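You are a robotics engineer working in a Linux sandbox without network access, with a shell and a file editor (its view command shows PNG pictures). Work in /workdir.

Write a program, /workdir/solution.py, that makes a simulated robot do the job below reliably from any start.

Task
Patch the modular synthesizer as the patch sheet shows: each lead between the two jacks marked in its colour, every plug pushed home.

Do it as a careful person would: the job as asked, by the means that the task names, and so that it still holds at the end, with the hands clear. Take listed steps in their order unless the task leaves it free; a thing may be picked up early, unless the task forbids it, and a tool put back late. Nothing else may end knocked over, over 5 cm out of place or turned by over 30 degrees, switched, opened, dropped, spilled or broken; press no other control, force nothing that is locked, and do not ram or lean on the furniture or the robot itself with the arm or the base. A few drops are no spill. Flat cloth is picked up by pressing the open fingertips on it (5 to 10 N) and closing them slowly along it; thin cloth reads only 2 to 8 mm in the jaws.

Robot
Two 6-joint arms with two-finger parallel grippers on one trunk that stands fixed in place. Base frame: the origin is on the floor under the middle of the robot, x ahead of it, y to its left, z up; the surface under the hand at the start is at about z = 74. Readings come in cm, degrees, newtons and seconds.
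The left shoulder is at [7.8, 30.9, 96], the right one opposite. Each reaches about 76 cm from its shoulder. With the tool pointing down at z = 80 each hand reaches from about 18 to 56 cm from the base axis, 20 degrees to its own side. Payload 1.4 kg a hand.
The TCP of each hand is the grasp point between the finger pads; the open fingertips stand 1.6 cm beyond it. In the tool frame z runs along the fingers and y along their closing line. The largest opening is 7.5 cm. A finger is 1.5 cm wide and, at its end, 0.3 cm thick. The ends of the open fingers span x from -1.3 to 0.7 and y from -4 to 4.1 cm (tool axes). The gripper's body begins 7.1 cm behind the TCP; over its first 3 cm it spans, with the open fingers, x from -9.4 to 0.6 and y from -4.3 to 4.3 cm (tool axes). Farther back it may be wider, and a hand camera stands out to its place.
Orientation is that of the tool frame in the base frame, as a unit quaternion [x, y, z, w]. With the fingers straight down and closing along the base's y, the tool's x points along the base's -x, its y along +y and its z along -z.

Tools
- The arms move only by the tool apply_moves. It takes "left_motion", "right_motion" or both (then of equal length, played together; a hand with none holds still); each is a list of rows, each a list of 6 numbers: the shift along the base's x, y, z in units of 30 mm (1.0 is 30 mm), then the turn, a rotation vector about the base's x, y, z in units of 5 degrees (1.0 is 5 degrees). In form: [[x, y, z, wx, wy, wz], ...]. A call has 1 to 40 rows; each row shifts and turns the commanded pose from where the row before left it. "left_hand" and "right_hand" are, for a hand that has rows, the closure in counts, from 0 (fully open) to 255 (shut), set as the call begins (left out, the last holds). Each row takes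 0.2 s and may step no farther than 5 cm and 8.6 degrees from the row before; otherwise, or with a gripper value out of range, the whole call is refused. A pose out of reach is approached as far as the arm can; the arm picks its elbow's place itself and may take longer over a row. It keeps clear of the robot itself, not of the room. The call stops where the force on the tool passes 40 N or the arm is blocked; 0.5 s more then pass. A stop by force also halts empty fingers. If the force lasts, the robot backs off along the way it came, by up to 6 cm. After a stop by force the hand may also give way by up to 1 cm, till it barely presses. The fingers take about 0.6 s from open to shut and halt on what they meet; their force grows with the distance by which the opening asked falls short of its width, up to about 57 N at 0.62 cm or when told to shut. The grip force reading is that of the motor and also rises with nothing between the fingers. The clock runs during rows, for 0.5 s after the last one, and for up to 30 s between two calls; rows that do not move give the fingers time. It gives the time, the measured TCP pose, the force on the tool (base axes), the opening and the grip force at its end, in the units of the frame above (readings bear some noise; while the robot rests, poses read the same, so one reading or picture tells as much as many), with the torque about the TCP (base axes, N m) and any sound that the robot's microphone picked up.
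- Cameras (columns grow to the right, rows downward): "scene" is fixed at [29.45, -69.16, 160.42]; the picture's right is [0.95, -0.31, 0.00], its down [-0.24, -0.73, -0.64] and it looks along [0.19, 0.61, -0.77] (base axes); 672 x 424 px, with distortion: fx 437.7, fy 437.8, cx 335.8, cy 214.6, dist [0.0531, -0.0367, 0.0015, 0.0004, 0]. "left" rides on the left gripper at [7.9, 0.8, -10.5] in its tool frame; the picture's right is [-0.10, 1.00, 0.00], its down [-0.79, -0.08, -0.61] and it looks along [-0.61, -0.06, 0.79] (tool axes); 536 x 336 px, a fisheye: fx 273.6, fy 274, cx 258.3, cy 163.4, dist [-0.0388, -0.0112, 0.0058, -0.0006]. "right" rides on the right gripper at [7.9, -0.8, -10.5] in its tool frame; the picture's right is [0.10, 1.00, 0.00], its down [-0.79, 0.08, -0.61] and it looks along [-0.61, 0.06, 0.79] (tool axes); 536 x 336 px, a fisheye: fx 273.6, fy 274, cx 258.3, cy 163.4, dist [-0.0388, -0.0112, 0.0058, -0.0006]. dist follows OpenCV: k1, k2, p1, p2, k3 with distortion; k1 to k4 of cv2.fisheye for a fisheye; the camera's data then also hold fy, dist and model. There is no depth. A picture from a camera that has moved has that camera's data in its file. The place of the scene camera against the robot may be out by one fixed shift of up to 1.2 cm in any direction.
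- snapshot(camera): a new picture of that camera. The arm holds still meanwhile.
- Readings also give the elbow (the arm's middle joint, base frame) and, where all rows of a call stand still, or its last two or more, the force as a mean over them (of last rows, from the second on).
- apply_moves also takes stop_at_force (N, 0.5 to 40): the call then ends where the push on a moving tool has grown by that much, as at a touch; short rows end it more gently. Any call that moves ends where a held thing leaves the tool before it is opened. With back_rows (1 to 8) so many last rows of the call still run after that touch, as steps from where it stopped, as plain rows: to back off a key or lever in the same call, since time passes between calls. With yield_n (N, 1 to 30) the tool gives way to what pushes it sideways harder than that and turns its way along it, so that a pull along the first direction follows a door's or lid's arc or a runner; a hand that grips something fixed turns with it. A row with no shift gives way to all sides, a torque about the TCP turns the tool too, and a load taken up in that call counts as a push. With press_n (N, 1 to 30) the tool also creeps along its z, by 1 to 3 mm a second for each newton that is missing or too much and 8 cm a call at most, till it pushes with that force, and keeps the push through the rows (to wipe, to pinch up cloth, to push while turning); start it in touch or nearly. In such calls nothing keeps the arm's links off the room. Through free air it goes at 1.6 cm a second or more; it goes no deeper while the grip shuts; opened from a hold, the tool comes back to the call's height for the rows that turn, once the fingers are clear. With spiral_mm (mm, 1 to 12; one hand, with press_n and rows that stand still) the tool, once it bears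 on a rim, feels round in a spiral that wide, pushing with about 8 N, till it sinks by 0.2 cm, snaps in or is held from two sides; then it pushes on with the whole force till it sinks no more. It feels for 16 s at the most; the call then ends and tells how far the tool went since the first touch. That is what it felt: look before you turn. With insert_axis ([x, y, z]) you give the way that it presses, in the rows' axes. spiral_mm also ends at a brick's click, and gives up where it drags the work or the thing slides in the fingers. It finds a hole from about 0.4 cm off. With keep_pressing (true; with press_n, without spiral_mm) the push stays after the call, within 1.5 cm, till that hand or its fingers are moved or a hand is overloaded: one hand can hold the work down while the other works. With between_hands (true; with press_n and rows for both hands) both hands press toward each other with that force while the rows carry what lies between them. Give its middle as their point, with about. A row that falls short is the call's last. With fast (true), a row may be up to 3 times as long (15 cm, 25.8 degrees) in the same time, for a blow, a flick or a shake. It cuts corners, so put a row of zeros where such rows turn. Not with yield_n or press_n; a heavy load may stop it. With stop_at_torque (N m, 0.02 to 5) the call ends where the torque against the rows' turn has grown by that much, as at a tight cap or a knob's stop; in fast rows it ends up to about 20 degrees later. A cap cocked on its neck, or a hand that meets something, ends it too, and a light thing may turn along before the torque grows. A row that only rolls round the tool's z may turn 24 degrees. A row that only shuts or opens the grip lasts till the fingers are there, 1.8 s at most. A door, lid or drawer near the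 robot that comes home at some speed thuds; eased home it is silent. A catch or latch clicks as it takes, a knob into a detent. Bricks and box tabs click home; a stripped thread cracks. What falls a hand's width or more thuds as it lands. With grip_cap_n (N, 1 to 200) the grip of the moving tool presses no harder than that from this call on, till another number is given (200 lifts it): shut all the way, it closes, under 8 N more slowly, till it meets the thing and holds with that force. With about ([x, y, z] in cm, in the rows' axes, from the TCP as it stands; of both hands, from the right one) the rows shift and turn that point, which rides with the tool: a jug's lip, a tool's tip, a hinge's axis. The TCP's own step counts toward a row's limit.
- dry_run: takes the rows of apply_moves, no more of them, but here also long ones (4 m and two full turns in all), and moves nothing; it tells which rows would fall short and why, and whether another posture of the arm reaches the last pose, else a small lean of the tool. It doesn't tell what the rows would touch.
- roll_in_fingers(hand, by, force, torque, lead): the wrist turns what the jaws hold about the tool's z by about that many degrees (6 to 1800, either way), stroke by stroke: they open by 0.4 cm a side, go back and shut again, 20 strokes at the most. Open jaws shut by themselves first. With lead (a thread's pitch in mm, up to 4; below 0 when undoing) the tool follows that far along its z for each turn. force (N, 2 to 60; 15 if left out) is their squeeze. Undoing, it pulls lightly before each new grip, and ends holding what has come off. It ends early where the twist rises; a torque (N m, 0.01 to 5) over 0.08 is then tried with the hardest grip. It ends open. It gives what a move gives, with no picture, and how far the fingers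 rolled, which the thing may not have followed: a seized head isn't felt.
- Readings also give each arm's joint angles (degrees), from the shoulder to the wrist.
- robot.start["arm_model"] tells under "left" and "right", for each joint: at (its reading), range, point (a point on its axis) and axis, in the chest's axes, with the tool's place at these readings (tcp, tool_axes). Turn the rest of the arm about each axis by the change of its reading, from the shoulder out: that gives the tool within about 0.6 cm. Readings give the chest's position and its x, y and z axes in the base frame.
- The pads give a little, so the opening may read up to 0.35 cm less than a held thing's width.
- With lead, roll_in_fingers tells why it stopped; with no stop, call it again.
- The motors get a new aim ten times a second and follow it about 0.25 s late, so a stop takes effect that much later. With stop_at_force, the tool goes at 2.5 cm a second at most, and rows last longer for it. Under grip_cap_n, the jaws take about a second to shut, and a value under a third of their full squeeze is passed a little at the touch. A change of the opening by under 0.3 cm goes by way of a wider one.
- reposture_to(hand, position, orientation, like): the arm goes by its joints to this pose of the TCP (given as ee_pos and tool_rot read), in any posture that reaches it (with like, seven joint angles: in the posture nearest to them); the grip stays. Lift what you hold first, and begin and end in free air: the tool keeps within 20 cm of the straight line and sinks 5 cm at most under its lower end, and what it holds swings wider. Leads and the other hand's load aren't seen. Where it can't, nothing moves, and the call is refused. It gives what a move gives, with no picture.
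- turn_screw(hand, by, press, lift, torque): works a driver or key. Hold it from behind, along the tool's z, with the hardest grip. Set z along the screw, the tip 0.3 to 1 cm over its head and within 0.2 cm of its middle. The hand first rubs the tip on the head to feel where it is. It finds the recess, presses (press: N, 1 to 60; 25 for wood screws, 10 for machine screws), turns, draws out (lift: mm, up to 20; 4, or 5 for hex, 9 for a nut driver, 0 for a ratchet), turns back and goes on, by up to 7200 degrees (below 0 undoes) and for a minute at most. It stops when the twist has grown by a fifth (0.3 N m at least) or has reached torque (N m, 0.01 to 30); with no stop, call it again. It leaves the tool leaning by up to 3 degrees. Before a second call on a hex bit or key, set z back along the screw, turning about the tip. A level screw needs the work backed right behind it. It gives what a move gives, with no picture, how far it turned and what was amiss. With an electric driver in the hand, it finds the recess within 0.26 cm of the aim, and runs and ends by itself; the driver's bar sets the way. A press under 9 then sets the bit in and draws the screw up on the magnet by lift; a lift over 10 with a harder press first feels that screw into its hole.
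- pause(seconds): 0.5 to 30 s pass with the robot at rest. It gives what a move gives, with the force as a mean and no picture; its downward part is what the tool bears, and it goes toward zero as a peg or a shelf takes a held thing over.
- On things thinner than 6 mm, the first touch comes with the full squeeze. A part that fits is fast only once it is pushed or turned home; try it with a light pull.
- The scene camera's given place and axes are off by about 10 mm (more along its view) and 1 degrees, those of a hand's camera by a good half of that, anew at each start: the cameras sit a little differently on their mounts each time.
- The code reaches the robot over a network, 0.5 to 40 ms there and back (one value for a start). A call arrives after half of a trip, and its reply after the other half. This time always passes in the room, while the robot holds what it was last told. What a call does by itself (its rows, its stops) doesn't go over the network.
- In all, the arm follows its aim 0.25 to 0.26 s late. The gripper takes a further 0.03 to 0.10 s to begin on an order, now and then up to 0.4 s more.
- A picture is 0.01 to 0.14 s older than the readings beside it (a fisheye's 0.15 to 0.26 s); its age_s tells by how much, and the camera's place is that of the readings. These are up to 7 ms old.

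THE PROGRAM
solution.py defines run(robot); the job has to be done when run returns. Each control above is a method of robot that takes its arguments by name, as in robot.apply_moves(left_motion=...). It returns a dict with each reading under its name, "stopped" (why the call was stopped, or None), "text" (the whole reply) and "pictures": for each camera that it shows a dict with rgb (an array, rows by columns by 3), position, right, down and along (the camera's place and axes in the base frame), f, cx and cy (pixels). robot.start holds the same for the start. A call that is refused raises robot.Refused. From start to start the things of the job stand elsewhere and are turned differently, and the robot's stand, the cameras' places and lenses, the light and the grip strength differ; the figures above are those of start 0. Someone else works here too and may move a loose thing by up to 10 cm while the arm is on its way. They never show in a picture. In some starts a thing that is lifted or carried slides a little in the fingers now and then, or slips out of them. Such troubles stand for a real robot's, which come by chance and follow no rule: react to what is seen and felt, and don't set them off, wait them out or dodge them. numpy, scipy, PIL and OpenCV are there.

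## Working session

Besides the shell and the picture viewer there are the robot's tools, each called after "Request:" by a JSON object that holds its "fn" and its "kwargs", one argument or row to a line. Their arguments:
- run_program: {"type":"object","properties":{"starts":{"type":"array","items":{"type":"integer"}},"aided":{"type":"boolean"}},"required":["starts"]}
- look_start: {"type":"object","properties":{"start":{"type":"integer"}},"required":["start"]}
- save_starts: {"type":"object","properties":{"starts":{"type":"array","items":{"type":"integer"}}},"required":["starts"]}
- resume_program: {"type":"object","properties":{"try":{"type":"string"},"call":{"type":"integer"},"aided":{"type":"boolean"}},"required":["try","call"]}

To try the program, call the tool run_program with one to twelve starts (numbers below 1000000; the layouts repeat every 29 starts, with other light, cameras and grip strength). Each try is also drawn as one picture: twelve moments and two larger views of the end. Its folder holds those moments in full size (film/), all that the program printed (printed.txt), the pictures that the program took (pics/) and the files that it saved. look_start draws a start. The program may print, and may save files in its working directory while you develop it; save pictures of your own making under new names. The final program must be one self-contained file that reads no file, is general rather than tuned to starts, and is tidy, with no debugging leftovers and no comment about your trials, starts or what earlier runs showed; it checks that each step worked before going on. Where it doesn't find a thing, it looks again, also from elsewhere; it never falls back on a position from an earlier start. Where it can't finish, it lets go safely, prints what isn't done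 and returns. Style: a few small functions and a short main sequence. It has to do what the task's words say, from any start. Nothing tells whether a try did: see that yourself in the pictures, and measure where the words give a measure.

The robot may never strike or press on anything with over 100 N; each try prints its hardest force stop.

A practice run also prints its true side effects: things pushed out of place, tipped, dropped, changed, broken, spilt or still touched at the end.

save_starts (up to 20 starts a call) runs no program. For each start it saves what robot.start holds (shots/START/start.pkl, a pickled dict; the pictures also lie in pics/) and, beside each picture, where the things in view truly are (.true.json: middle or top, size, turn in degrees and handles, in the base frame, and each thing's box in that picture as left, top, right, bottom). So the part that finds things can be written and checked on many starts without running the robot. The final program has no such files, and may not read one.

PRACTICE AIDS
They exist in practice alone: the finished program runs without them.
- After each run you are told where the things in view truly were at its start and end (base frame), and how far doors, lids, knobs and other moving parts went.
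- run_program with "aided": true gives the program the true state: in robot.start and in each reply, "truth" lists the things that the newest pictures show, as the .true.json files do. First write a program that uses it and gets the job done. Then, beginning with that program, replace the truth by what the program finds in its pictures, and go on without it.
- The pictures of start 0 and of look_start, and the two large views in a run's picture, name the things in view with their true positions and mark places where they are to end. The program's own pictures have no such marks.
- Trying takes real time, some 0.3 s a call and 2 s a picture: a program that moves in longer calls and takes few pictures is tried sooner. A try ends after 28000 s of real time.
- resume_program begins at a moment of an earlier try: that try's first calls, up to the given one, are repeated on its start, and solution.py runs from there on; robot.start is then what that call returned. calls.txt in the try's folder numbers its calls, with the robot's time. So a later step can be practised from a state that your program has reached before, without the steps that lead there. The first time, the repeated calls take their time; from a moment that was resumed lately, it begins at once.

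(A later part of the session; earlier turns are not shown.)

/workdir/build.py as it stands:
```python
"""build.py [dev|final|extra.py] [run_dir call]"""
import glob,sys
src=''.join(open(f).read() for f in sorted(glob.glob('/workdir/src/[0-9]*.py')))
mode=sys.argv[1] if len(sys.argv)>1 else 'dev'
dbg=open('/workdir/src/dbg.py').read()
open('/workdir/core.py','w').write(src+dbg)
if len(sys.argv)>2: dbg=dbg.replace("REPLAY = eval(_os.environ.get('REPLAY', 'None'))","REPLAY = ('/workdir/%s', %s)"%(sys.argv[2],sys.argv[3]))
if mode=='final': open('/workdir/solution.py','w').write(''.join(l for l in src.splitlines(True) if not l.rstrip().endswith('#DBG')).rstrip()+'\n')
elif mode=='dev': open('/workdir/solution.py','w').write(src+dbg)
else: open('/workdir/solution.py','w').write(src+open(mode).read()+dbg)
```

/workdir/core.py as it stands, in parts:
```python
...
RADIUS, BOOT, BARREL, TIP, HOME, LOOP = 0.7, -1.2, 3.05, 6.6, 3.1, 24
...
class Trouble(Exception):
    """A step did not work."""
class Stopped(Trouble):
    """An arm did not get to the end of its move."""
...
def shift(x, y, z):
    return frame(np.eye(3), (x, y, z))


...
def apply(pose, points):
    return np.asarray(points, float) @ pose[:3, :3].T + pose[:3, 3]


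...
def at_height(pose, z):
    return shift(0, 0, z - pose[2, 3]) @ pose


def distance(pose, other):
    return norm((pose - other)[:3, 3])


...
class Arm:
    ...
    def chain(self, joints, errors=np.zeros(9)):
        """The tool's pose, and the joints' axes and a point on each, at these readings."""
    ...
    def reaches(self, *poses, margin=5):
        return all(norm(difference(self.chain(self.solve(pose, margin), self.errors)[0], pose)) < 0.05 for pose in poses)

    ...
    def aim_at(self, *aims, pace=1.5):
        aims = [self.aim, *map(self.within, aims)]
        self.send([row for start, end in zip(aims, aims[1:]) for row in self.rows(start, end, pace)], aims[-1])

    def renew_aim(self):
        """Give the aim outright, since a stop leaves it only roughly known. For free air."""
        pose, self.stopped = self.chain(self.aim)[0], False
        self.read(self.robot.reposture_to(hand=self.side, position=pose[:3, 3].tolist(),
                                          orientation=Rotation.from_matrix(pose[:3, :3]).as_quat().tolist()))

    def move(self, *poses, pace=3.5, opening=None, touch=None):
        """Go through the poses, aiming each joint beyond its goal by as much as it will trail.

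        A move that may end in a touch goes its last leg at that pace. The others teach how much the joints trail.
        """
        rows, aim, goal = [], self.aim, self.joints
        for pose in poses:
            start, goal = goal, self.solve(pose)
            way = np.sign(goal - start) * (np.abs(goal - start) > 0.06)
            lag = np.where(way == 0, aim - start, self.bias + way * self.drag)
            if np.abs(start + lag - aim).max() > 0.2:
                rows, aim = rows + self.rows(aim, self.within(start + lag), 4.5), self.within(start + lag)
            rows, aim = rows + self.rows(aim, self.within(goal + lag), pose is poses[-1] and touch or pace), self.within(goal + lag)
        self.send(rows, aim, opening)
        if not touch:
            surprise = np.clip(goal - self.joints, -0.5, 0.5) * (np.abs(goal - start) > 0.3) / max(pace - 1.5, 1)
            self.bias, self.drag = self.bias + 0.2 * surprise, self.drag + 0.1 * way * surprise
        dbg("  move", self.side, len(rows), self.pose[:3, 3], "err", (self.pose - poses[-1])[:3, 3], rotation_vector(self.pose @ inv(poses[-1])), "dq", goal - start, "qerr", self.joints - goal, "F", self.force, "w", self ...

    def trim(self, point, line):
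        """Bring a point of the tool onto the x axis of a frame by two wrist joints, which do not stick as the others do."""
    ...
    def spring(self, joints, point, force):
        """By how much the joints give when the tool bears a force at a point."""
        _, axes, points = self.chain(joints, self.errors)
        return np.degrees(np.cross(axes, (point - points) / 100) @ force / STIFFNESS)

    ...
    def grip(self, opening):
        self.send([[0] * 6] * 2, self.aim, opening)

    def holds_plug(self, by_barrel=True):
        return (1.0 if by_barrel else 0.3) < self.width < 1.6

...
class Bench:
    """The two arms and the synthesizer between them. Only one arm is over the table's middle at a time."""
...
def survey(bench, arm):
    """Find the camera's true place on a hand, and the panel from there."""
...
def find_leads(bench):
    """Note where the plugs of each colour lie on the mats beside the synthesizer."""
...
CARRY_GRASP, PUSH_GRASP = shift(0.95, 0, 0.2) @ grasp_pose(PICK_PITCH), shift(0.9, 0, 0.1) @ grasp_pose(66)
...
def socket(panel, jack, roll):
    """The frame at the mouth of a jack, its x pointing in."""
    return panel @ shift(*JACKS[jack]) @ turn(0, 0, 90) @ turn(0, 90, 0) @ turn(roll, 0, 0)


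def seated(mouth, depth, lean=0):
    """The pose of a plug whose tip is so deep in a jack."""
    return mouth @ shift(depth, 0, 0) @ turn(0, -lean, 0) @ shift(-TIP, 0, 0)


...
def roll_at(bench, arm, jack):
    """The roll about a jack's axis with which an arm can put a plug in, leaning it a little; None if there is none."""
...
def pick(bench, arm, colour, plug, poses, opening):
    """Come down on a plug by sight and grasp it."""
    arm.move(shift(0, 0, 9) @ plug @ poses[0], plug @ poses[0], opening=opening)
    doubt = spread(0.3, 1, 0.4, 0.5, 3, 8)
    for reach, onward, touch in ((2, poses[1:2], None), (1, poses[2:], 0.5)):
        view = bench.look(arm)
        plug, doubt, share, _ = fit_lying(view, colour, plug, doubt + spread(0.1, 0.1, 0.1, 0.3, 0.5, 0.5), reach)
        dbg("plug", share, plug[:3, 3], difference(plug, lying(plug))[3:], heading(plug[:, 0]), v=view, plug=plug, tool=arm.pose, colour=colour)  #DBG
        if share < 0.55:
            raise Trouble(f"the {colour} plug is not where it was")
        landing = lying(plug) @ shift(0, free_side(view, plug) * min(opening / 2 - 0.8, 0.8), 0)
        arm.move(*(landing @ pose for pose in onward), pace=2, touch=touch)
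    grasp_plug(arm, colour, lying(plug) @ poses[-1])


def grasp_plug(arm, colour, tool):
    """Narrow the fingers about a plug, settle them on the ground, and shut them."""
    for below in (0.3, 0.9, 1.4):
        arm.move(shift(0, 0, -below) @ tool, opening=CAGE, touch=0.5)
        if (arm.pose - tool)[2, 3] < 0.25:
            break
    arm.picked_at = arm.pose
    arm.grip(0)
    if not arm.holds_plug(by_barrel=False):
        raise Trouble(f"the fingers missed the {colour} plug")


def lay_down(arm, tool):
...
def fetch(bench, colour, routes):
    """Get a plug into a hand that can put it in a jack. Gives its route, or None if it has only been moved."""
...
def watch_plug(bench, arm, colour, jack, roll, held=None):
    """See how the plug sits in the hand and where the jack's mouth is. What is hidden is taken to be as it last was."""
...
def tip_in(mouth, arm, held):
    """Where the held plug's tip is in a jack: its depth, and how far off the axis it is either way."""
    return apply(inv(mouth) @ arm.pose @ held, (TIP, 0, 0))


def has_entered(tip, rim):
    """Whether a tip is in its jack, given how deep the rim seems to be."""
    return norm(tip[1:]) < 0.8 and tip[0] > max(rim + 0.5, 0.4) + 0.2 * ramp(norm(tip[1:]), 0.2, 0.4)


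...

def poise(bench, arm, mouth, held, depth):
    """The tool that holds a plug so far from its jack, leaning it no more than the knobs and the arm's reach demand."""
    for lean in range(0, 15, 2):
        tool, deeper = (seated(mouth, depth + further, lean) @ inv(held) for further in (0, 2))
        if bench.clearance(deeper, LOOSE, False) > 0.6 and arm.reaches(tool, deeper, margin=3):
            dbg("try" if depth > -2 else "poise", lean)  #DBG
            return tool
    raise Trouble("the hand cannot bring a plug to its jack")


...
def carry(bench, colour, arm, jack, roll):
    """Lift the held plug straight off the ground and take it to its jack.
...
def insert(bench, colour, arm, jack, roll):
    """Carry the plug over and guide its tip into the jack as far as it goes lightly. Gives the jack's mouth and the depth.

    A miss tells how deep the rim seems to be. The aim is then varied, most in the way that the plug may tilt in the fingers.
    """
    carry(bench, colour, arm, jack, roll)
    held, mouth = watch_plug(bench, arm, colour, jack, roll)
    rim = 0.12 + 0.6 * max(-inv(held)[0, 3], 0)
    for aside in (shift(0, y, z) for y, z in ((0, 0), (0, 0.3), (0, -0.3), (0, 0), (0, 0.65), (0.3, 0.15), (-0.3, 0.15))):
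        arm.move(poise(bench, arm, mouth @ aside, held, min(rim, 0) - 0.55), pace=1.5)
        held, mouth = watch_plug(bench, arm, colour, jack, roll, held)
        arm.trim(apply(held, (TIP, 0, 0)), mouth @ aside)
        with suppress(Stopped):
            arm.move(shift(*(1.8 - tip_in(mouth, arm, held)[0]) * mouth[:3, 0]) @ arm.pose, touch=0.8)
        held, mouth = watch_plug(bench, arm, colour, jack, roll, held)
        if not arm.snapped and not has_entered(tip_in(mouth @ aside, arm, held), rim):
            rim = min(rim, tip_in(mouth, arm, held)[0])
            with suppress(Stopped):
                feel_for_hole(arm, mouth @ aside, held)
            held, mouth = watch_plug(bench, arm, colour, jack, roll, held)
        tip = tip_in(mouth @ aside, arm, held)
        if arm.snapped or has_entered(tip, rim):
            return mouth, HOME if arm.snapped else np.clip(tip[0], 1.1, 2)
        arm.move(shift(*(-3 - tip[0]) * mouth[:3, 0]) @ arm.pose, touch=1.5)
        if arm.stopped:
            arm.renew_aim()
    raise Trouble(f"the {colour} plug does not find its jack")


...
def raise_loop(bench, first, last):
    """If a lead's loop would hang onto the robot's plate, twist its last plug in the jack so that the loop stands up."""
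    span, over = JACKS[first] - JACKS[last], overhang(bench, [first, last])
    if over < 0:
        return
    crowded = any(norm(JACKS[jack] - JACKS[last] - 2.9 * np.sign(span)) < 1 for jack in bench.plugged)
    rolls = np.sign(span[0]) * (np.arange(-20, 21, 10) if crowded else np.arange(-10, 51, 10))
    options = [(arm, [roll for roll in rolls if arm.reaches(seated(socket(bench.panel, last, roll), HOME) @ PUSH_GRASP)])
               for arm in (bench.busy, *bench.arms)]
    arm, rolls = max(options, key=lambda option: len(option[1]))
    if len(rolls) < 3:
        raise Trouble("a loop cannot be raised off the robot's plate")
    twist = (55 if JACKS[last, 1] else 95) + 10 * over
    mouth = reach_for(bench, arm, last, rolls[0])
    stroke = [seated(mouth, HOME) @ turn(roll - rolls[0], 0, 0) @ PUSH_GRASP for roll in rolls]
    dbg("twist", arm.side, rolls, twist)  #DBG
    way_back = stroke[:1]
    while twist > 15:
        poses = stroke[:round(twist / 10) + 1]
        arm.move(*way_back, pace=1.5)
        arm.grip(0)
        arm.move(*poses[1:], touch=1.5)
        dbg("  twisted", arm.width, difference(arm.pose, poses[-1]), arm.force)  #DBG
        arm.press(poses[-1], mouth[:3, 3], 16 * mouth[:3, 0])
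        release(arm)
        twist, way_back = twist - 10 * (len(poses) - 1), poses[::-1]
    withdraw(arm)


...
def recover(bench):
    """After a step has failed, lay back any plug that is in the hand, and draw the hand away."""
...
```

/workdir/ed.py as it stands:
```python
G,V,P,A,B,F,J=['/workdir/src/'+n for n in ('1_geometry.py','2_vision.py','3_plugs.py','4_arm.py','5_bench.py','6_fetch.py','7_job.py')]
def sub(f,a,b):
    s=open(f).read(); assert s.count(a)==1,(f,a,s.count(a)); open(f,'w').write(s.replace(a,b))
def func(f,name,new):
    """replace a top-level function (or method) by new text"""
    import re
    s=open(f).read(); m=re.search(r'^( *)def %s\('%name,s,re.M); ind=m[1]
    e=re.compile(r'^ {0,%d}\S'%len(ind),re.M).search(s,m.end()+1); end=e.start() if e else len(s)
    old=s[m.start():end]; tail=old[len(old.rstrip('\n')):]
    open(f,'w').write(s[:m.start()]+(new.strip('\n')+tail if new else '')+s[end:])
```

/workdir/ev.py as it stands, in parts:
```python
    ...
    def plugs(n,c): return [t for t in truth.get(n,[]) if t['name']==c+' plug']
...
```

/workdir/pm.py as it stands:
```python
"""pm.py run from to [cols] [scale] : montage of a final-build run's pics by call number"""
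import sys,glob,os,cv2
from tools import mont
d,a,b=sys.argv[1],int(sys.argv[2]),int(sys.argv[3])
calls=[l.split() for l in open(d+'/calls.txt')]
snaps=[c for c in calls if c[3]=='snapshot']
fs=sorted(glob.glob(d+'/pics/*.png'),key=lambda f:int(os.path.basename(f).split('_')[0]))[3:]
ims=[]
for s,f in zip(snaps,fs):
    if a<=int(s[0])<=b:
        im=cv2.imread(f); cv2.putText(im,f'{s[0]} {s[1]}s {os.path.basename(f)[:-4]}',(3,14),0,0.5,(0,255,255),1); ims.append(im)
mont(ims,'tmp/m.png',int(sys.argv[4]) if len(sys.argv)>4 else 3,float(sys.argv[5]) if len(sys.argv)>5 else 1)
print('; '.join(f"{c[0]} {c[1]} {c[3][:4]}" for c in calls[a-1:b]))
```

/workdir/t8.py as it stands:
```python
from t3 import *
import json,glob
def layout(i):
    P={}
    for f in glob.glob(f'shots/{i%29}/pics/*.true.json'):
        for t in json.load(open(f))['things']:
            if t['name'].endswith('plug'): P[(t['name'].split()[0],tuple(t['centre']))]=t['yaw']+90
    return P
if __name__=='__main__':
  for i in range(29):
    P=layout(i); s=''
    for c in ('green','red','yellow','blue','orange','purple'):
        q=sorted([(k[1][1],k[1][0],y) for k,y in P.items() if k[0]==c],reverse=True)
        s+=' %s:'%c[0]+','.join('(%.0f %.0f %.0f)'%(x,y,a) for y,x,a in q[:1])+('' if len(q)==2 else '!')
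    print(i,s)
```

View /workdir/tmp/m.png

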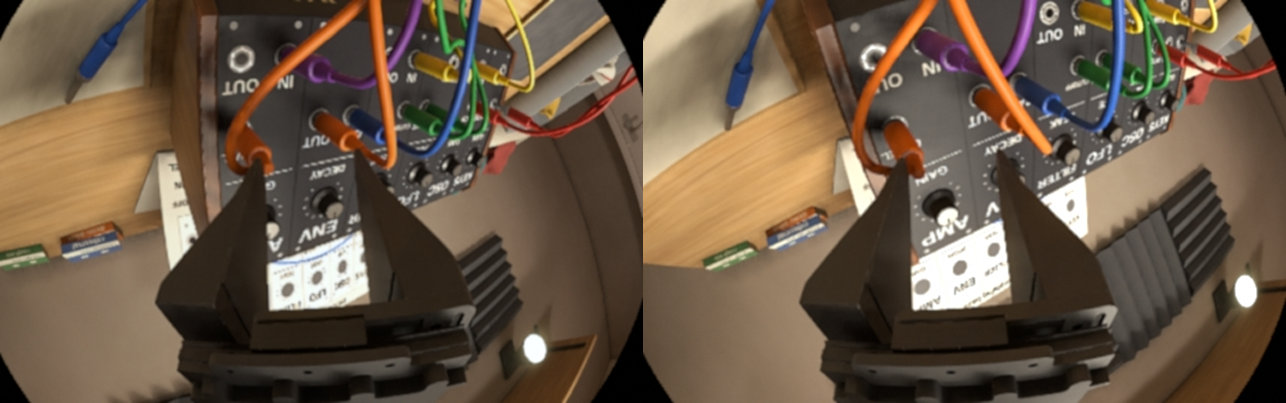

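```bash
cd /workdir
python3 - <<'E'
from ed import *
sub(J,'''def poise(bench''','''def stands_in_jack(arm, mouth, held):
    """Whether the held plug's tip stays where it is when the hand pushes it to either side."""
    joints, ends = arm.joints, []
    for aside in (4, -4, 0):
        arm.aim_at(joints + arm.bias + arm.spring(joints, mouth[:3, 3], mouth[:3, :3] @ (1, aside, 0)), pace=3)
        ends.append(tip_in(mouth, arm, held))
    dbg("wiggle", arm.side, ends[0][1] - ends[1][1], *ends)  #DBG
    return ends[0][1] - ends[1][1] < 1.8


def poise(bench''')
E
cat > x12.py <<'E'
def run(robot):
    bench = Bench(robot)
    survey(bench, bench.left); survey(bench, bench.right); find_leads(bench)
    for colour, arm, jacks in (("yellow", bench.left, (2, 10)), ("purple", bench.right, (6, 15))):
        routes = [(arm, jack, roll_at(bench, arm, jack)) for jack in jacks]
        routes = [r for r in routes if r[2] is not None]
        if not routes: continue
        try:
            if fetch(bench, colour, routes) is None: continue
            for _, jack, roll in routes:
                carry(bench, colour, arm, jack, roll)
                held, mouth = watch_plug(bench, arm, colour, jack, roll)
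                for y, z in ((0, 0), (0, 0.7), (0.7, -0.4), (0, 0)):
                    aside = shift(0, y, z)
                    arm.move(poise(bench, arm, mouth @ aside, held, -0.55), pace=1.5)
                    held, mouth = watch_plug(bench, arm, colour, jack, roll, held)
                    arm.trim(apply(held, (TIP, 0, 0)), mouth @ aside)
                    with suppress(Stopped):
                        arm.move(shift(*(1.8 - tip_in(mouth, arm, held)[0]) * mouth[:3, 0]) @ arm.pose, touch=0.8)
                    held, mouth = watch_plug(bench, arm, colour, jack, roll, held)
                    dbg("PECK", jack, y, z, tip_in(mouth, arm, held), arm.force)
                    stands_in_jack(arm, mouth, held)
                    held, mouth = watch_plug(bench, arm, colour, jack, roll, held)
                    tip = tip_in(mouth, arm, held)
                    dbg("AFTER", tip)
                    arm.move(shift(*(-3 - tip[0]) * mouth[:3, 0]) @ arm.pose, touch=1.5)
                    if arm.stopped: arm.renew_aim()
        except Trouble as t:
            dbg("TROUBLE", t)
        recover(bench)
E
python3 build.py x12.py
```

```text
(no output)
```

Request:
{"fn": "run_program", "kwargs": {
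  "starts": [301,307,308,315],
  "aided": true
}}

```text
start 301: the program ran to its end; ended at 398 s after 260 calls; force stops 0; side effects: none; picture: runs/035_start301/film.png
truly, at the start (base frame, cm): red patch lead middle [31.5, 39.0, 75.2]; red plug middle [46.1, 41.1, 75.6], turned -90.0 degrees; red plug middle [46.1, 36.9, 75.6], turned -90.0 degrees; blue patch lead middle [30.5, -22.3, 75.2]; blue plug middle [44.9, -19.1, 75.6], turned -85.0 degrees; blue plug middle [45.2, -23.3, 75.6], turned -85.0 degrees; yellow patch lead middle [31.5, 30.6, 75.2]; yellow plug middle [46.1, 32.7, 75.6], turned -90.0 degrees; yellow plug middle [46.1, 28.5, 75.6], turned -90.0 degrees; green patch lead middle [31.5, 47.4, 75.2]; green plug middle [46.1, 49.5, 75.6], turned -90.0 degrees; green plug middle [46.1, 45.3, 75.6], turned -90.0 degrees; purple patch lead middle [31.8, -39.1, 75.2]; purple plug middle [46.2, -35.8, 75.6], turned -85.0 degrees; purple plug middle [46.5, -40.0, 75.6], turned -85.0 degrees; orange patch lead middle [31.2, -30.7, 75.2]
truly, at the end (base frame, cm): red patch lead middle [31.5, 39.0, 75.2]; red plug middle [46.1, 41.1, 75.6], turned -90.0 degrees; red plug middle [46.1, 37.0, 75.6], turned -92.0 degrees; blue patch lead middle [30.5, -22.3, 75.2]; blue plug middle [44.9, -19.1, 75.6], turned -85.0 degrees; blue plug middle [45.2, -23.3, 75.6], turned -85.0 degrees; yellow patch lead middle [30.5, 29.2, 75.4]; yellow plug middle [44.5, 32.5, 75.6], turned -92.0 degrees; yellow plug middle [45.4, 28.6, 75.7], turned -82.0 degrees; green patch lead middle [31.5, 47.4, 75.2]; green plug middle [46.1, 49.5, 75.6], turned -90.0 degrees; green plug middle [46.1, 45.3, 75.6], turned -90.0 degrees; purple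 patch lead middle [31.0, -35.4, 75.3]; purple plug middle [45.4, -35.3, 75.7], turned -101.0 degrees; purple plug middle [45.0, -32.5, 75.6], turned -74.0 degrees; orange patch lead middle [31.1, -30.5, 75.2]
real time 523 s, cpu 80 s

start 307: the program ran to its end; ended at 258 s after 156 calls; force stops 0; side effects: none; picture: runs/035_start307/film.png
truly, at the start (base frame, cm): red patch lead middle [37.7, 48.8, 75.2]; red plug middle [52.3, 51.0, 75.6], turned -89.0 degrees; red plug middle [52.3, 46.9, 75.6], turned -89.0 degrees; blue patch lead middle [34.6, -10.8, 75.2]; blue plug middle [49.2, -8.5, 75.6], turned -89.0 degrees; blue plug middle [49.3, -12.7, 75.6], turned -89.0 degrees; yellow patch lead middle [37.8, 40.4, 75.2]; yellow plug middle [52.4, 42.6, 75.6], turned -89.0 degrees; yellow plug middle [52.4, 38.4, 75.6], turned -89.0 degrees; green patch lead middle [37.6, 57.2, 75.2]; green plug middle [52.2, 59.4, 75.6], turned -89.0 degrees; green plug middle [52.3, 55.3, 75.6], turned -89.0 degrees; purple patch lead middle [34.9, -27.6, 75.2]; purple plug middle [49.4, -25.3, 75.6], turned -89.0 degrees; purple plug middle [49.5, -29.5, 75.6], turned -89.0 degrees; orange patch lead middle [34.7, -19.2, 75.2]
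truly, at the end (base frame, cm): red patch lead middle [37.7, 48.8, 75.2]; red plug middle [52.3, 51.0, 75.6], turned -89.0 degrees; red plug middle [52.3, 46.9, 75.6], turned -89.0 degrees; blue patch lead middle [34.6, -10.8, 75.2]; blue plug middle [49.2, -8.5, 75.6], turned -89.0 degrees; blue plug middle [49.3, -12.7, 75.6], turned -89.0 degrees; yellow patch lead middle [37.7, 36.2, 75.2]; yellow plug middle [51.2, 41.5, 75.6], turned -73.0 degrees; yellow plug middle [52.0, 38.6, 75.7], turned -80.0 degrees; green patch lead middle [37.6, 57.2, 75.2]; green plug middle [52.2, 59.4, 75.6], turned -89.0 degrees; green plug middle [52.3, 55.3, 75.6], turned -89.0 degrees; purple patch lead middle [37.8, -20.7, 75.6]; purple plug middle [46.6, -30.7, 75.7], turned -152.0 degrees; purple plug middle [50.0, -29.7, 75.6], turned -121.0 degrees; orange patch lead middle [34.8, -19.3, 75.2]
real time 300 s, cpu 52 s

start 308: the program ran to its end; ended at 377 s after 239 calls; force stops 0; side effects: none; picture: runs/035_start308/film.png
truly, at the start (base frame, cm): red patch lead middle [31.5, 49.0, 75.2]; red plug middle [46.1, 51.1, 75.6], turned -90.0 degrees; red plug middle [46.1, 46.9, 75.6], turned -90.0 degrees; blue patch lead middle [33.3, -12.0, 75.2]; blue plug middle [47.8, -9.6, 75.6], turned -89.0 degrees; blue plug middle [47.9, -13.8, 75.6], turned -89.0 degrees; yellow patch lead middle [31.5, 40.6, 75.2]; yellow plug middle [46.1, 42.7, 75.6], turned -90.0 degrees; yellow plug middle [46.1, 38.5, 75.6], turned -90.0 degrees; green patch lead middle [31.5, 57.4, 75.2]; green plug middle [46.1, 59.5, 75.6], turned -90.0 degrees; green plug middle [46.1, 55.3, 75.6], turned -90.0 degrees; purple patch lead middle [33.7, -28.8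, 75.2]; purple plug middle [48.2, -26.4, 75.6], turned -89.0 degrees; purple plug middle [48.3, -30.6, 75.6], turned -89.0 degrees; orange patch lead middle [33.5, -20.4, 75.2]
truly, at the end (base frame, cm): red patch lead middle [31.5, 49.0, 75.2]; red plug middle [46.1, 51.1, 75.6], turned -90.0 degrees; red plug middle [46.1, 46.9, 75.6], turned -90.0 degrees; blue patch lead middle [33.3, -12.0, 75.2]; blue plug middle [47.8, -9.6, 75.6], turned -89.0 degrees; blue plug middle [47.9, -13.8, 75.6], turned -89.0 degrees; yellow patch lead middle [30.5, 36.0, 74.9]; yellow plug middle [42.6, 43.9, 75.6], turned -76.0 degrees; yellow plug middle [45.4, 37.7, 75.6], turned -57.0 degrees; green patch lead middle [31.5, 57.4, 75.2]; green plug middle [46.1, 59.5, 75.6], turned -90.0 degrees; green plug middle [46.1, 55.3, 75.6], turned -90.0 degrees; purple patch lead middle [32.5, -30.8, 75.5]; purple plug middle [45.9, -25.6, 76.0], turned 137.0 degrees; purple plug middle [44.6, -23.8, 75.6], turned 102.0 degrees; orange patch lead middle [33.5, -20.4, 75.2]
real time 474 s, cpu 80 s

start 315: the program ran to its end; ended at 389 s after 243 calls; force stops 0; side effects: none; picture: runs/035_start315/film.png
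truly, at the start (base frame, cm): red patch lead middle [36.5, 44.0, 75.2]; red plug middle [51.1, 46.1, 75.6], turned -90.0 degrees; red plug middle [51.1, 41.9, 75.6], turned -90.0 degrees; blue patch lead middle [36.5, -15.6, 75.2]; blue plug middle [51.1, -13.5, 75.6], turned -90.0 degrees; blue plug middle [51.1, -17.7, 75.6], turned -90.0 degrees; yellow patch lead middle [36.5, 35.6, 75.2]; yellow plug middle [51.1, 37.7, 75.6], turned -90.0 degrees; yellow plug middle [51.1, 33.5, 75.6], turned -90.0 degrees; green patch lead middle [36.5, 52.4, 75.2]; green plug middle [51.1, 54.5, 75.6], turned -90.0 degrees; green plug middle [51.1, 50.3, 75.6], turned -90.0 degrees; purple patch lead middle [36.5, -32.4, 75.2]; purple plug middle [51.1, -30.3, 75.6], turned -90.0 degrees; purple plug middle [51.1, -34.5, 75.6], turned -90.0 degrees; orange patch lead middle [36.5, -24.0, 75.2]
truly, at the end (base frame, cm): red patch lead middle [36.5, 44.0, 75.2]; red plug middle [51.1, 46.1, 75.6], turned -90.0 degrees; red plug middle [51.1, 42.1, 75.6], turned -92.0 degrees; blue patch lead middle [36.5, -15.6, 75.2]; blue plug middle [51.1, -13.5, 75.6], turned -90.0 degrees; blue plug middle [51.1, -17.7, 75.6], turned -90.0 degrees; yellow patch lead middle [37.2, 32.5, 75.1]; yellow plug middle [51.1, 37.6, 75.6], turned -75.0 degrees; yellow plug middle [51.2, 33.2, 75.6], turned -58.0 degrees; green patch lead middle [36.5, 52.4, 75.2]; green plug middle [51.1, 54.5, 75.6], turned -90.0 degrees; green plug middle [51.1, 50.3, 75.6], turned -90.0 degrees; purple patch lead middle [37.2, -33.4, 75.3]; purple plug middle [51.5, -29.7, 75.6], turned -98.0 degrees; purple plug middle [51.1, -31.9, 75.6], turned -72.0 degrees; orange patch lead middle [36.5, -24.0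, 75.2]
real time 531 s, cpu 81 s
```

```bash
cd /workdir; for d in runs/035*; do echo $d; grep -E "PECK|wiggle|TROUBLE|AFTER" $d/dbg.txt | sed 's/^\[[0-9]*\] //' | paste - - - | sed 's/  */ /g' | cut -c1-220; done
```

```text
runs/035_start301
PECK 2 0 0 [ 0.83 0.03 -0. ] [-10. 3.7 2.8]	wiggle left 0.58 [ 0.73 0.29 -0.11] [ 0.65 -0.29 -0.06] [ 0.76 0.02 -0.01]	AFTER [0.91 0.07 0.06]
PECK 2 0 0.70 [-0.08 -0.09 0.88] [-10.6 3.9 6.6]	wiggle left 2.62 [-0.23 0.89 0.8 ] [-0.35 -1.73 0.85] [-0.18 -1.3 0.98]	AFTER [-0.11 -1.43 0.94]
PECK 2 0.70 -0.40 [ 0.03 0.91 -0.71] [-10.6 3.1 7.2]	wiggle left 2.41 [-0.15 1.97 -0.77] [-0.25 -0.43 -0.77] [-0.16 -0.16 -0.72]	AFTER [-0.09 -0.16 -0.76]
PECK 2 0 0 [ 0.81 0.02 -0. ] [-9. 3.9 4.1]	wiggle left 0.55 [ 0.71 0.22 -0.06] [ 0.62 -0.33 -0.07] [ 0.71 0.01 -0.06]	AFTER [0.9 0.03 0.05]
PECK 10 0 0 [ 1.06 -0. 0.02] [-11.4 2.8 0.7]	wiggle left 0.67 [ 0.94 0.25 -0.02] [ 0.94 -0.43 -0.07] [ 0.94 -0.15 0.06]	AFTER [ 1.05 -0. 0.02]
PECK 10 0 0.70 [-0.1 -0.07 0.95] [-12.7 2.3 3.5]	wiggle left 2.77 [-0.31 1.22 0.98] [-0.33 -1.55 0.93] [-0.26 -1.09 0.94]	AFTER [-0.01 -1.25 0.96]
PECK 10 0.70 -0.40 [-0.09 0.8 -0.5 ] [-11.1 2.6 3.2]	wiggle left 2.63 [-0.27 1.91 -0.58] [-0.32 -0.72 -0.54] [-0.22 -0.26 -0.58]	AFTER [-0.12 -0.41 -0.54]
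PECK 10 0 0 [ 0.92 0.02 -0.01] [-9.9 2.4 2.7]	wiggle left 0.61 [ 0.78 0.19 -0.06] [ 0.76 -0.42 -0.04] [ 0.76 -0.14 -0.02]	AFTER [ 0.92 0.01 -0.02]
PECK 6 0 0 [ 1.1 -0.01 0.03] [-9.3 -4.2 1.2]	wiggle right 0.62 [1. 0.4 0.02] [ 0.96 -0.22 0. ] [0.98 0.11 0.01]	AFTER [ 1.1 -0.01 0.02]
PECK 6 0 0.70 [0.02 0.08 0.58] [-9.6 -3.1 5.6]	wiggle right 2.49 [-0.23 1.51 0.6 ] [-0.17 -0.98 0.54] [-0.23 -0.6 0.62]	AFTER [-0.01 -0.95 0.6 ]
PECK 6 0.70 -0.40 [ 0.11 0.95 -0.39] [-10.4 -4.6 5.1]	wiggle right 2.69 [-0.13 2.51 -0.35] [-0.1 -0.19 -0.29] [-0.11 0.23 -0.34]	AFTER [ 0.17 0.01 -0.35]
PECK 6 0 0 [ 0.09 0.26 -0.02] [-10.6 -4.3 4.8]	wiggle right 1.77 [-0.15 1.35 -0.12] [-0.09 -0.43 0.02] [-0.01 0.07 0.08]	AFTER [ 0.21 -0.14 0.11]
PECK 15 0 0 [0.09 0.26 0.36] [-5.1 -0.4 5.4]	wiggle right 3.04 [-0.2 2.07 0.67] [-0.18 -0.97 0.86] [-0.18 -0.26 0.82]	AFTER [ 0.06 -0.56 0.92]
PECK 15 0 0.70 [0.03 0.3 1.16] [-9.8 -2. 3.8]	wiggle right 2.55 [-0.22 2.01 1.11] [-0.14 -0.53 0.89] [-0.17 0.07 1.2 ]	AFTER [ 0.07 -0.22 1.27]
PECK 15 0.70 -0.40 [ 0.09 0.68 -0.66] [-12.4 -4.9 2. ]	wiggle right 2.67 [-0.13 1.96 -0.63] [-0.19 -0.7 -1.07] [-0.19 -0.2 -1.1 ]	AFTER [ 0.1 -0.52 -1.06]
PECK 15 0 0 [0.09 0.38 0.2 ] [-12.5 -3.4 3.1]	wiggle right 3.26 [-0.19 2.03 0.26] [-0.15 -1.23 0.32] [-0.16 -0.43 0.35]	AFTER [ 0.01 -0.88 0.38]
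runs/035_start307
PECK 2 0 0 [ 0.75 -0.07 -0.04] [-12.4 0.8 3.7]	wiggle left 0.57 [ 0.61 0.04 -0.03] [ 0.59 -0.53 -0.12] [ 0.62 -0.15 -0.07]	AFTER [ 0.73 -0.05 -0.03]
PECK 2 0 0.70 [-0.16 -0.02 0.79] [-10.7 0.7 6. ]	wiggle left 2.94 [-0.3 1.27 0.72] [-0.34 -1.67 0.71] [-0.28 -0.91 0.77]	AFTER [-0.2 -1.16 0.78]
PECK 2 0.70 -0.40 [-0.18 0.72 -0.26] [-11.3 1.2 5.5]	wiggle left 2.42 [-0.33 1.95 -0.25] [-0.32 -0.47 -0.19] [-0.2 0.15 -0.13]	AFTER [-0.07 0.06 -0.16]
PECK 2 0 0 [ 0.79 -0.03 -0.02] [-12.9 1.4 2.7]	wiggle left 0.59 [ 0.73 0.19 -0.09] [ 0.73 -0.39 -0.11] [ 0.76 -0.05 -0.07]	AFTER [ 0.79 -0.03 -0.03]
PECK 10 0 0 [ 0.84 -0.02 -0.04] [-14.4 -0.3 0.5]	wiggle left 0.59 [ 0.71 0.23 -0.03] [ 0.73 -0.36 -0.13] [ 0.71 -0.07 0. ]	AFTER [ 0.82 -0.02 -0.04]
PECK 10 0 0.70 [-0.18 -0.21 0.88] [-14.7 -1. 2.8]	wiggle left 2.64 [-0.28 0.93 0.93] [-0.3 -1.71 0.67] [-0.29 -1. 0.81]	AFTER [-0.21 -1.17 0.8 ]
PECK 10 0.70 -0.40 [-0.19 0.65 -0.4 ] [-12.3 0.1 4.1]	wiggle left 2.53 [-0.28 1.69 -0.33] [-0.39 -0.84 -0.52] [-0.32 -0.38 -0.35]	AFTER [-0.17 -0.54 -0.48]
PECK 10 0 0 [ 0.86 -0.02 -0.04] [-13.9 -0.4 1.4]	wiggle left 0.61 [ 0.71 0.29 -0.06] [ 0.71 -0.32 -0.11] [ 0.73 -0.05 -0.04]	AFTER [ 0.85 -0.02 -0.03]
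runs/035_start308
PECK 2 0 0 [ 0.67 -0.03 -0.1 ] [-8.4 -0.2 8. ]	wiggle left 0.48 [ 0.57 0.08 -0.16] [ 0.56 -0.4 -0.1 ] [ 0.58 -0.12 -0.07]	AFTER [ 0.68 -0.03 -0.1 ]
PECK 2 0 0.70 [-0.15 0.06 0.91] [-8. 1.6 12.6]	wiggle left 2.22 [-0.32 0.92 0.88] [-0.37 -1.3 0.9 ] [-0.34 -0.81 0.94]	AFTER [-0.17 -0.91 0.84]
PECK 2 0.70 -0.40 [-0.15 0.71 -0.32] [-7.5 0.8 10.9]	wiggle left 2.01 [-0.33 1.54 -0.36] [-0.33 -0.47 -0.36] [-0.31 -0.12 -0.27]	AFTER [-0.21 -0.24 -0.46]
PECK 2 0 0 [ 0.79 -0.05 0.01] [-6.8 0.8 5.7]	wiggle left 0.49 [ 0.65 0.16 -0.01] [ 0.67 -0.33 0.08] [ 0.68 -0.11 0.1 ]	AFTER [ 0.78 -0.05 0.01]
PECK 10 0 0 [ 0.95 -0.01 -0.05] [-7.9 0.7 3.3]	wiggle left 0.57 [ 0.88 0.17 -0.06] [ 0.88 -0.4 -0.07] [ 0.92 -0.05 -0.02]	AFTER [ 0.95 0.02 -0.06]
PECK 10 0 0.70 [-0.21 0.01 0.76] [-9.3 -0.6 8. ]	wiggle left 2.69 [-0.43 1.29 0.73] [-0.41 -1.4 0.76] [-0.44 -0.8 0.74]	AFTER [-0.26 -0.91 0.74]
PECK 10 0.70 -0.40 [-0.24 0.71 -0.32] [-8.4 0.9 8.2]	wiggle left 2.51 [-0.47 1.84 -0.38] [-0.48 -0.67 -0.39] [-0.47 -0.09 -0.39]	AFTER [-0.24 -0.34 -0.32]
PECK 10 0 0 [ 0.91 0.02 -0.07] [-8.3 0.1 2. ]	wiggle left 0.58 [ 0.74 0.32 -0.09] [ 0.78 -0.26 -0.06] [ 0.79 0.09 -0.05]	AFTER [ 0.9 0.03 -0.08]
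PECK 6 0 0 [ 0.98 -0.08 -0.02] [-7.2 -4.2 2.2]	wiggle right 0.65 [ 0.78 0.2 -0.22] [ 0.99 -0.45 -0.06] [ 0.93 -0.16 -0.03]	AFTER [ 0.99 -0.06 -0.02]
PECK 6 0 0.70 [-0.04 0. 0.63] [-11.9 -6.3 3.2]	wiggle right 2.46 [-0.29 1.12 0.47] [-0.16 -1.34 0.55] [-0.24 -0.97 0.49]	AFTER [ 0.01 -1.16 0.66]
PECK 6 0.70 -0.40 [ 0.03 0.87 -0.56] [-10.8 -7.4 3.7]	wiggle right 2.48 [-0.25 2.05 -0.56] [-0.06 -0.43 -0.33] [-0.01 0.16 -0.32]	AFTER [ 0.15 -0.03 -0.08]
PECK 6 0 0 [-0.01 0.17 -0.18] [-10.5 -6.2 4.2]	wiggle right 0.93 [-0.28 0.49 -0.33] [ 0.02 -0.43 -0.21] [-0.03 -0.06 -0.22]	AFTER [ 0.09 -0.16 -0.1 ]
PECK 15 0 0 [0.08 0.25 0.02] [-12.6 -5.8 2.1]	wiggle right 1.84 [-0.15 1.2 -0.19] [ 0. -0.64 0.06] [-0.08 -0.19 -0.03]	AFTER [ 0.04 -0.3 0.06]
PECK 15 0 0.70 [0.05 0.07 0.72] [-12.8 -5.3 2.2]	wiggle right 2.58 [-0.19 1.32 0.7 ] [-0.1 -1.26 0.97] [-0.19 -0.79 0.91]	AFTER [ 0.05 -0.96 1.04]
PECK 15 0.70 -0.40 [ 0.02 0.88 -0.47] [-10.4 -5.6 3.5]	wiggle right 2.53 [-0.24 1.96 -0.65] [-0.12 -0.57 -0.42] [-0.2 -0.15 -0.58]	AFTER [-0.03 -0.28 -0.35]
PECK 15 0 0 [ 1.09 -0.08 -0.05] [-11.2 -5.8 -0.5]	wiggle right 0.67 [ 0.91 0.3 -0.21] [ 1.05 -0.37 -0.1 ] [ 0.98 -0.05 -0.09]	AFTER [ 1.05 -0.08 -0.05]
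runs/035_start315
PECK 2 0 0 [0.91 0.03 0.03] [-11.3 2.1 3. ]	wiggle left 0.68 [0.78 0.24 0. ] [ 0.73 -0.44 -0.08] [ 0.81 -0.03 0.03]	AFTER [0.93 0. 0.03]
PECK 2 0 0.70 [-0. -0.1 0.95] [-12.4 3.4 4.8]	wiggle left 2.90 [-0.14 1.15 0.94] [-0.19 -1.75 0.87] [-0.08 -1.27 1.01]	AFTER [-0.02 -1.43 0.96]
PECK 2 0.70 -0.40 [-0.01 0.73 -0.33] [-13.1 1.6 4.8]	wiggle left 3.04 [-0.18 2.18 -0.35] [-0.22 -0.85 -0.41] [-0.16 -0.31 -0.34]	AFTER [-0.03 -0.31 -0.37]
PECK 2 0 0 [-0.01 -0.1 0.53] [-12.2 1.7 5. ]	wiggle left 3.41 [-0.17 1.45 0.5 ] [-0.27 -1.96 0.46] [-0.16 -0.98 0.52]	AFTER [-0.04 -1.16 0.5 ]
PECK 10 0 0 [-0.06 -0.17 0.35] [-12.2 1.8 4.6]	wiggle left 0.61 [ 0.81 0.28 -0.1 ] [ 0.81 -0.33 -0.16] [ 0.81 -0.09 -0.1 ]	AFTER [ 0.98 0.01 -0.01]
PECK 10 0 0.70 [-0.07 -0.13 0.95] [-13.3 1. 2.9]	wiggle left 2.26 [-0.18 1.15 0.71] [-0.26 -1.11 0.15] [-0.21 -0.74 0.36]	AFTER [-0.11 -0.86 0.32]
PECK 10 0.70 -0.40 [-0.17 0.66 -0.34] [-13.3 0.8 3.8]	wiggle left 2.72 [-0.27 2.14 -0.1 ] [-0.33 -0.58 -0.51] [-0.23 -0.17 -0.32]	AFTER [-0.12 -0.34 -0.36]
PECK 10 0 0 [ 0.95 0.01 -0.01] [-13.2 1.2 0.1]	wiggle left 0.62 [ 0.84 0.35 -0.03] [ 0.71 -0.27 -0.11] [ 0.72 -0. 0.06]	AFTER [ 0.77 -0.01 0.03]
PECK 6 0 0 [1.01 0.03 0.04] [-13.6 -5. 1.7]	wiggle right 0.49 [ 0.88 0.33 -0.14] [ 1.03 -0.17 0.17] [0.96 0.02 0.04]	AFTER [1. 0.04 0.04]
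PECK 6 0 0.70 [0.16 0.23 0.69] [-14.3 -5.5 3.8]	wiggle right 2.35 [-0.06 1.33 0.52] [ 0.07 -1.02 0.94] [ 0.01 -0.8 0.76]	AFTER [ 0.09 -0.95 0.77]
PECK 6 0.70 -0.40 [ 0.12 0.42 -0.33] [-15. -5.7 4.7]	wiggle right 2.21 [-0.06 1.42 -0.56] [ 0.11 -0.79 -0.32] [-0.04 -0.45 -0.53]	AFTER [ 0.1 -0.46 -0.44]
PECK 6 0 0 [1.01 0.02 0.02] [-13.4 -6. 3.1]	wiggle right 0.47 [ 0.86 0.28 -0.18] [ 0.99 -0.19 0.11] [ 0.92 0.01 -0.02]	AFTER [ 0.96 -0. -0.03]
PECK 15 0 0 [ 1.12 -0.01 -0.03] [-16.2 -2.1 -0.1]	wiggle right 0.38 [ 1.01 0.23 -0.24] [ 1.13 -0.15 0.1 ] [ 1.05 0.09 -0.07]	AFTER [ 1.13 -0.02 -0.02]
PECK 15 0 0.70 [0.02 0.14 0.95] [-16.4 -3.4 3.1]	wiggle right 2.27 [-0.17 1.68 1.32] [-0.03 -0.59 1.09] [-0.07 -0.35 0.91]	AFTER [ 0.03 -0.32 0.77]
PECK 15 0.70 -0.40 [ 0.08 0.55 -0.49] [-15.6 -4. 3.4]	wiggle right 1.62 [-0.14 1.45 -0.76] [ 0.02 -0.17 -0.7 ] [-0.08 -0.11 -0.76]	AFTER [ 0.06 -0.23 -0.76]
PECK 15 0 0 [0.06 0.13 0.24] [-15.7 -3.4 3.2]	wiggle right 1.70 [-0.14 1.22 0.11] [ 0.05 -0.48 -0.03] [-0.08 -0.26 -0.13]	AFTER [ 0.04 -0.32 -0.11]
```

```bash
cd /workdir
python3 - <<'E'
from ed import *
func(J,'stands_in_jack','''
def stands_in_jack(arm, mouth, held):
    """Whether the held plug's tip stays where it is when the hand pushes it to either side."""
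    joints, ends = arm.joints, []
    for push in ((1, 4, 0), (1, -4, 0), (4, 0, 0)):
        arm.aim_at(joints + arm.bias + arm.spring(joints, mouth[:3, 3], mouth[:3, :3] @ push), pace=3)
        ends.append(tip_in(mouth, arm, held))
    dbg("wiggle", arm.side, ends[0][1] - ends[1][1], *ends)  #DBG
    return arm.snapped or ends[0][1] - ends[1][1] < 0.9
''')
sub(J,'''        if arm.snapped or has_entered(tip, rim):
            return mouth, HOME''','''        if arm.snapped or has_entered(tip, rim):
            if not arm.snapped and not stands_in_jack(arm, mouth, held):
                raise Trouble(f"the {colour} plug has not gone into its jack")
            return mouth, HOME''')
sub(J,'''    options = [(arm, [roll for roll in rolls if arm.reaches(seated(socket(bench.panel, last, roll), HOME) @ PUSH_GRASP)])
               for arm in (bench.busy, *bench.arms)]
    arm, rolls = max(options, key=lambda option: len(option[1]))
''','''    plugs = {roll: seated(socket(bench.panel, last, roll), HOME) for roll in rolls}
    options = [(arm, [roll for roll, plug in plugs.items() if arm.reaches(plug @ PUSH_GRASP, plug @ shift(-3, 0, 2.5) @ PUSH_GRASP)])
               for arm in (bench.busy, *bench.arms)]
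    arm, rolls = max(options, key=lambda option: len(option[1]))
''')
sub(J,'''        arm.grip(0)
        arm.move(*poses[1:], touch=1.5)
''','''        arm.grip(0)
        if not arm.holds_plug():
            raise Trouble("the fingers missed a plug that was to be twisted")
        arm.move(*poses[1:], touch=1.5)
''')
sub(F,'''    arm.move(shift(0, 0, 9) @ plug @ poses[0], plug @ poses[0], opening=opening)''','''    arm.move(at_height(plug @ poses[0], 99), plug @ poses[0], opening=opening)''')
sub(A,'''        if not touch:
            surprise''','''        if not touch:
            if distance(self.pose, self.chain(goal, self.errors)[0]) > 4:
                raise Stopped(f"the {self.side} arm is held up")
            surprise''')
E
sed -n 1,75p runs/034_start301/calls.txt | awk '{printf "%s %s %s; ", $1,$2,substr($4,1,4)}'; python3 pm.py runs/034_start301 36 75 4 0.75 >/dev/null; cat t43.py | head -30
```

```text
1 3.4 appl; 2 6.7 appl; 3 6.7 snap; 4 11.6 appl; 5 13.1 paus; 6 13.1 snap; 7 18.9 appl; 8 24.0 appl; 9 24.0 snap; 10 28.1 appl; 11 28.1 snap; 12 31.6 appl; 13 33.9 appl; 14 33.9 snap; 15 42.0 appl; 16 42.0 snap; 17 46.4 appl; 18 46.4 snap; 19 48.7 appl; 20 48.7 snap; 21 51.6 appl; 22 52.9 appl; 23 54.4 appl; 24 60.7 appl; 25 60.7 snap; 26 64.0 appl; 27 64.0 snap; 28 67.1 appl; 29 67.1 snap; 30 69.5 appl; 31 71.0 appl; 32 73.5 appl; 33 75.0 appl; 34 76.5 appl; 35 77.8 appl; 36 78.9 appl; 37 80.2 appl; 38 81.7 appl; 39 84.4 appl; 40 87.1 appl; 41 87.1 snap; 42 91.9 appl; 43 91.9 snap; 44 94.0 appl; 45 94.0 snap; 46 96.8 appl; 47 98.5 appl; 48 100.5 appl; 49 102.4 appl; 50 103.9 appl; 51 105.4 appl; 52 108.7 appl; 53 109.4 repo; 54 112.1 appl; 55 112.1 snap; 56 116.5 appl; 57 121.6 appl; 58 121.6 snap; 59 126.7 appl; 60 129.1 appl; 61 129.1 snap; 62 133.9 appl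; 63 133.9 snap; 64 136.0 appl; 65 136.0 snap; 66 138.9 appl; 67 140.6 appl; 68 142.5 appl; 69 144.4 appl; 70 145.9 appl; 71 147.4 appl; 72 150.7 appl; 73 151.4 repo; 74 153.9 appl; 75 153.9 snap; from t8 import *
import pickle
PAN=pickle.load(open('tmp/panels.pkl','rb'))
def bench_of(i):
    yaw,x,y=PAN[i]; b=Bench.__new__(Bench); b.level=shift(x,y,0)@turn(0,0,yaw); b.panel=b.level@board_at((0,0,80),35,0)
    b.left,b.right=b.arms=arm(i,'left'),arm(i,'right'); b.busy=b.left; b.places,b.tried,b.plugged,b.home={},[],{},[]; return b
if __name__=='__main__':
  for i in range(29):
    b=bench_of(i); panel=b.panel
    if panel[0,3]<44.5: continue
    s='%2d x%.0f y%3.0f yaw%3.0f'%(i,panel[0,3],panel[1,3],PAN[i][0])
    for j in (2,4,8,9,10,11,12,13,14,15):
        s+=' |%d:'%j
        for lean in (0,5,10):
            best=None
            for a in b.arms:
                steps=((1,grasp_pose(46),lean),(-5,grasp_pose(46),lean+5),(3,PUSH_GRASP,0))
                r=next((r for r in range(0,-61*a.outward,-5*a.outward) if a.reaches(*(seated(socket(panel,j,r),d,l)@g for d,g,l in steps))),None)
                if r is not None and (best is None or abs(r)<abs(best[1])): best=(a.side[0],r)
            s+=' %s%d'%(best[0],abs(best[1])) if best else ' --'
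    print(s,flush=True)
```

View /workdir/tmp/m.png

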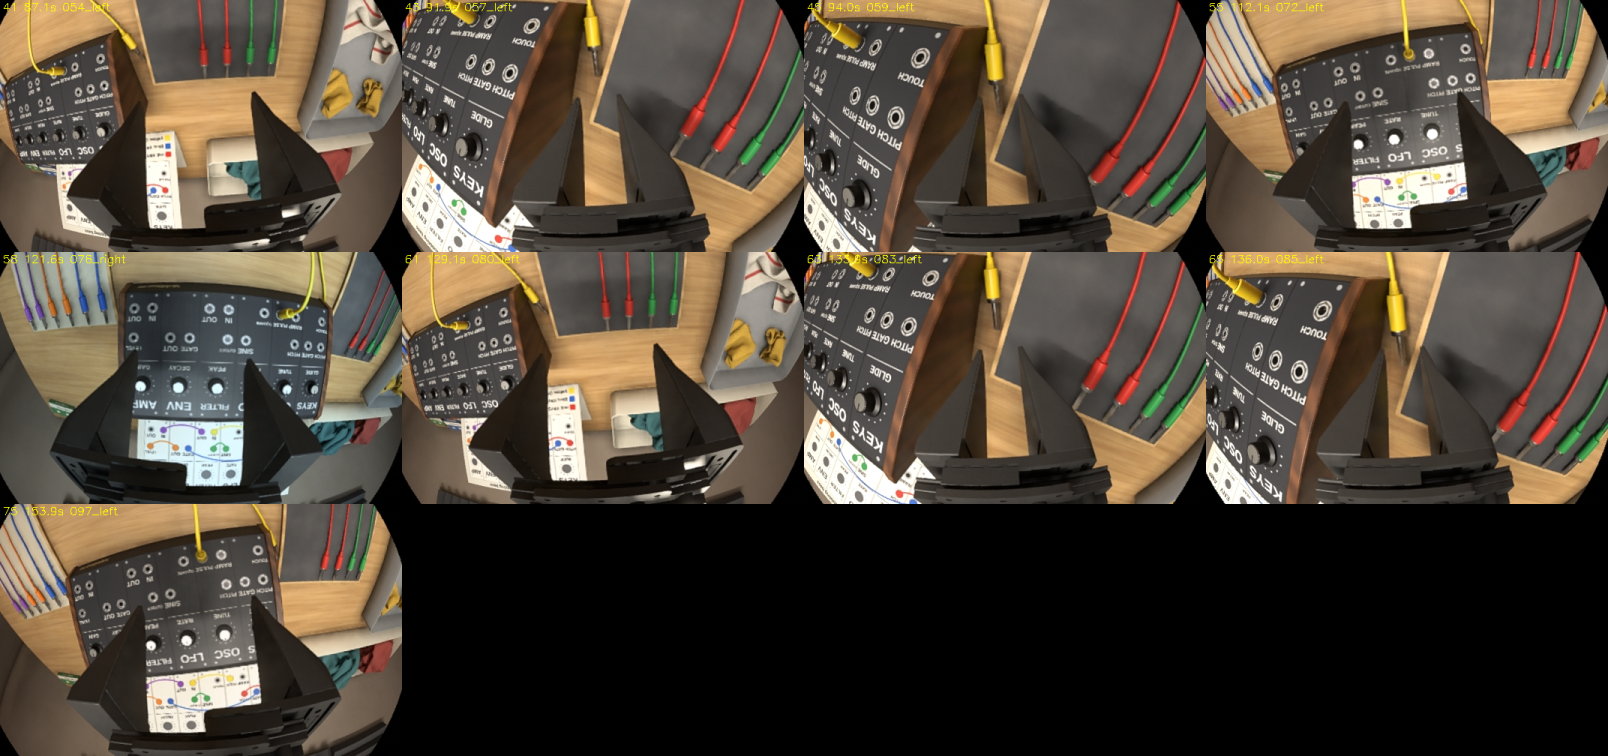

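Request:
{"fn": "save_starts", "kwargs": {
  "starts": [301]
}}

```text
shots/301: start.pkl, pics/000_scene.true.json, pics/000_right.true.json, pics/000_left.true.json
```

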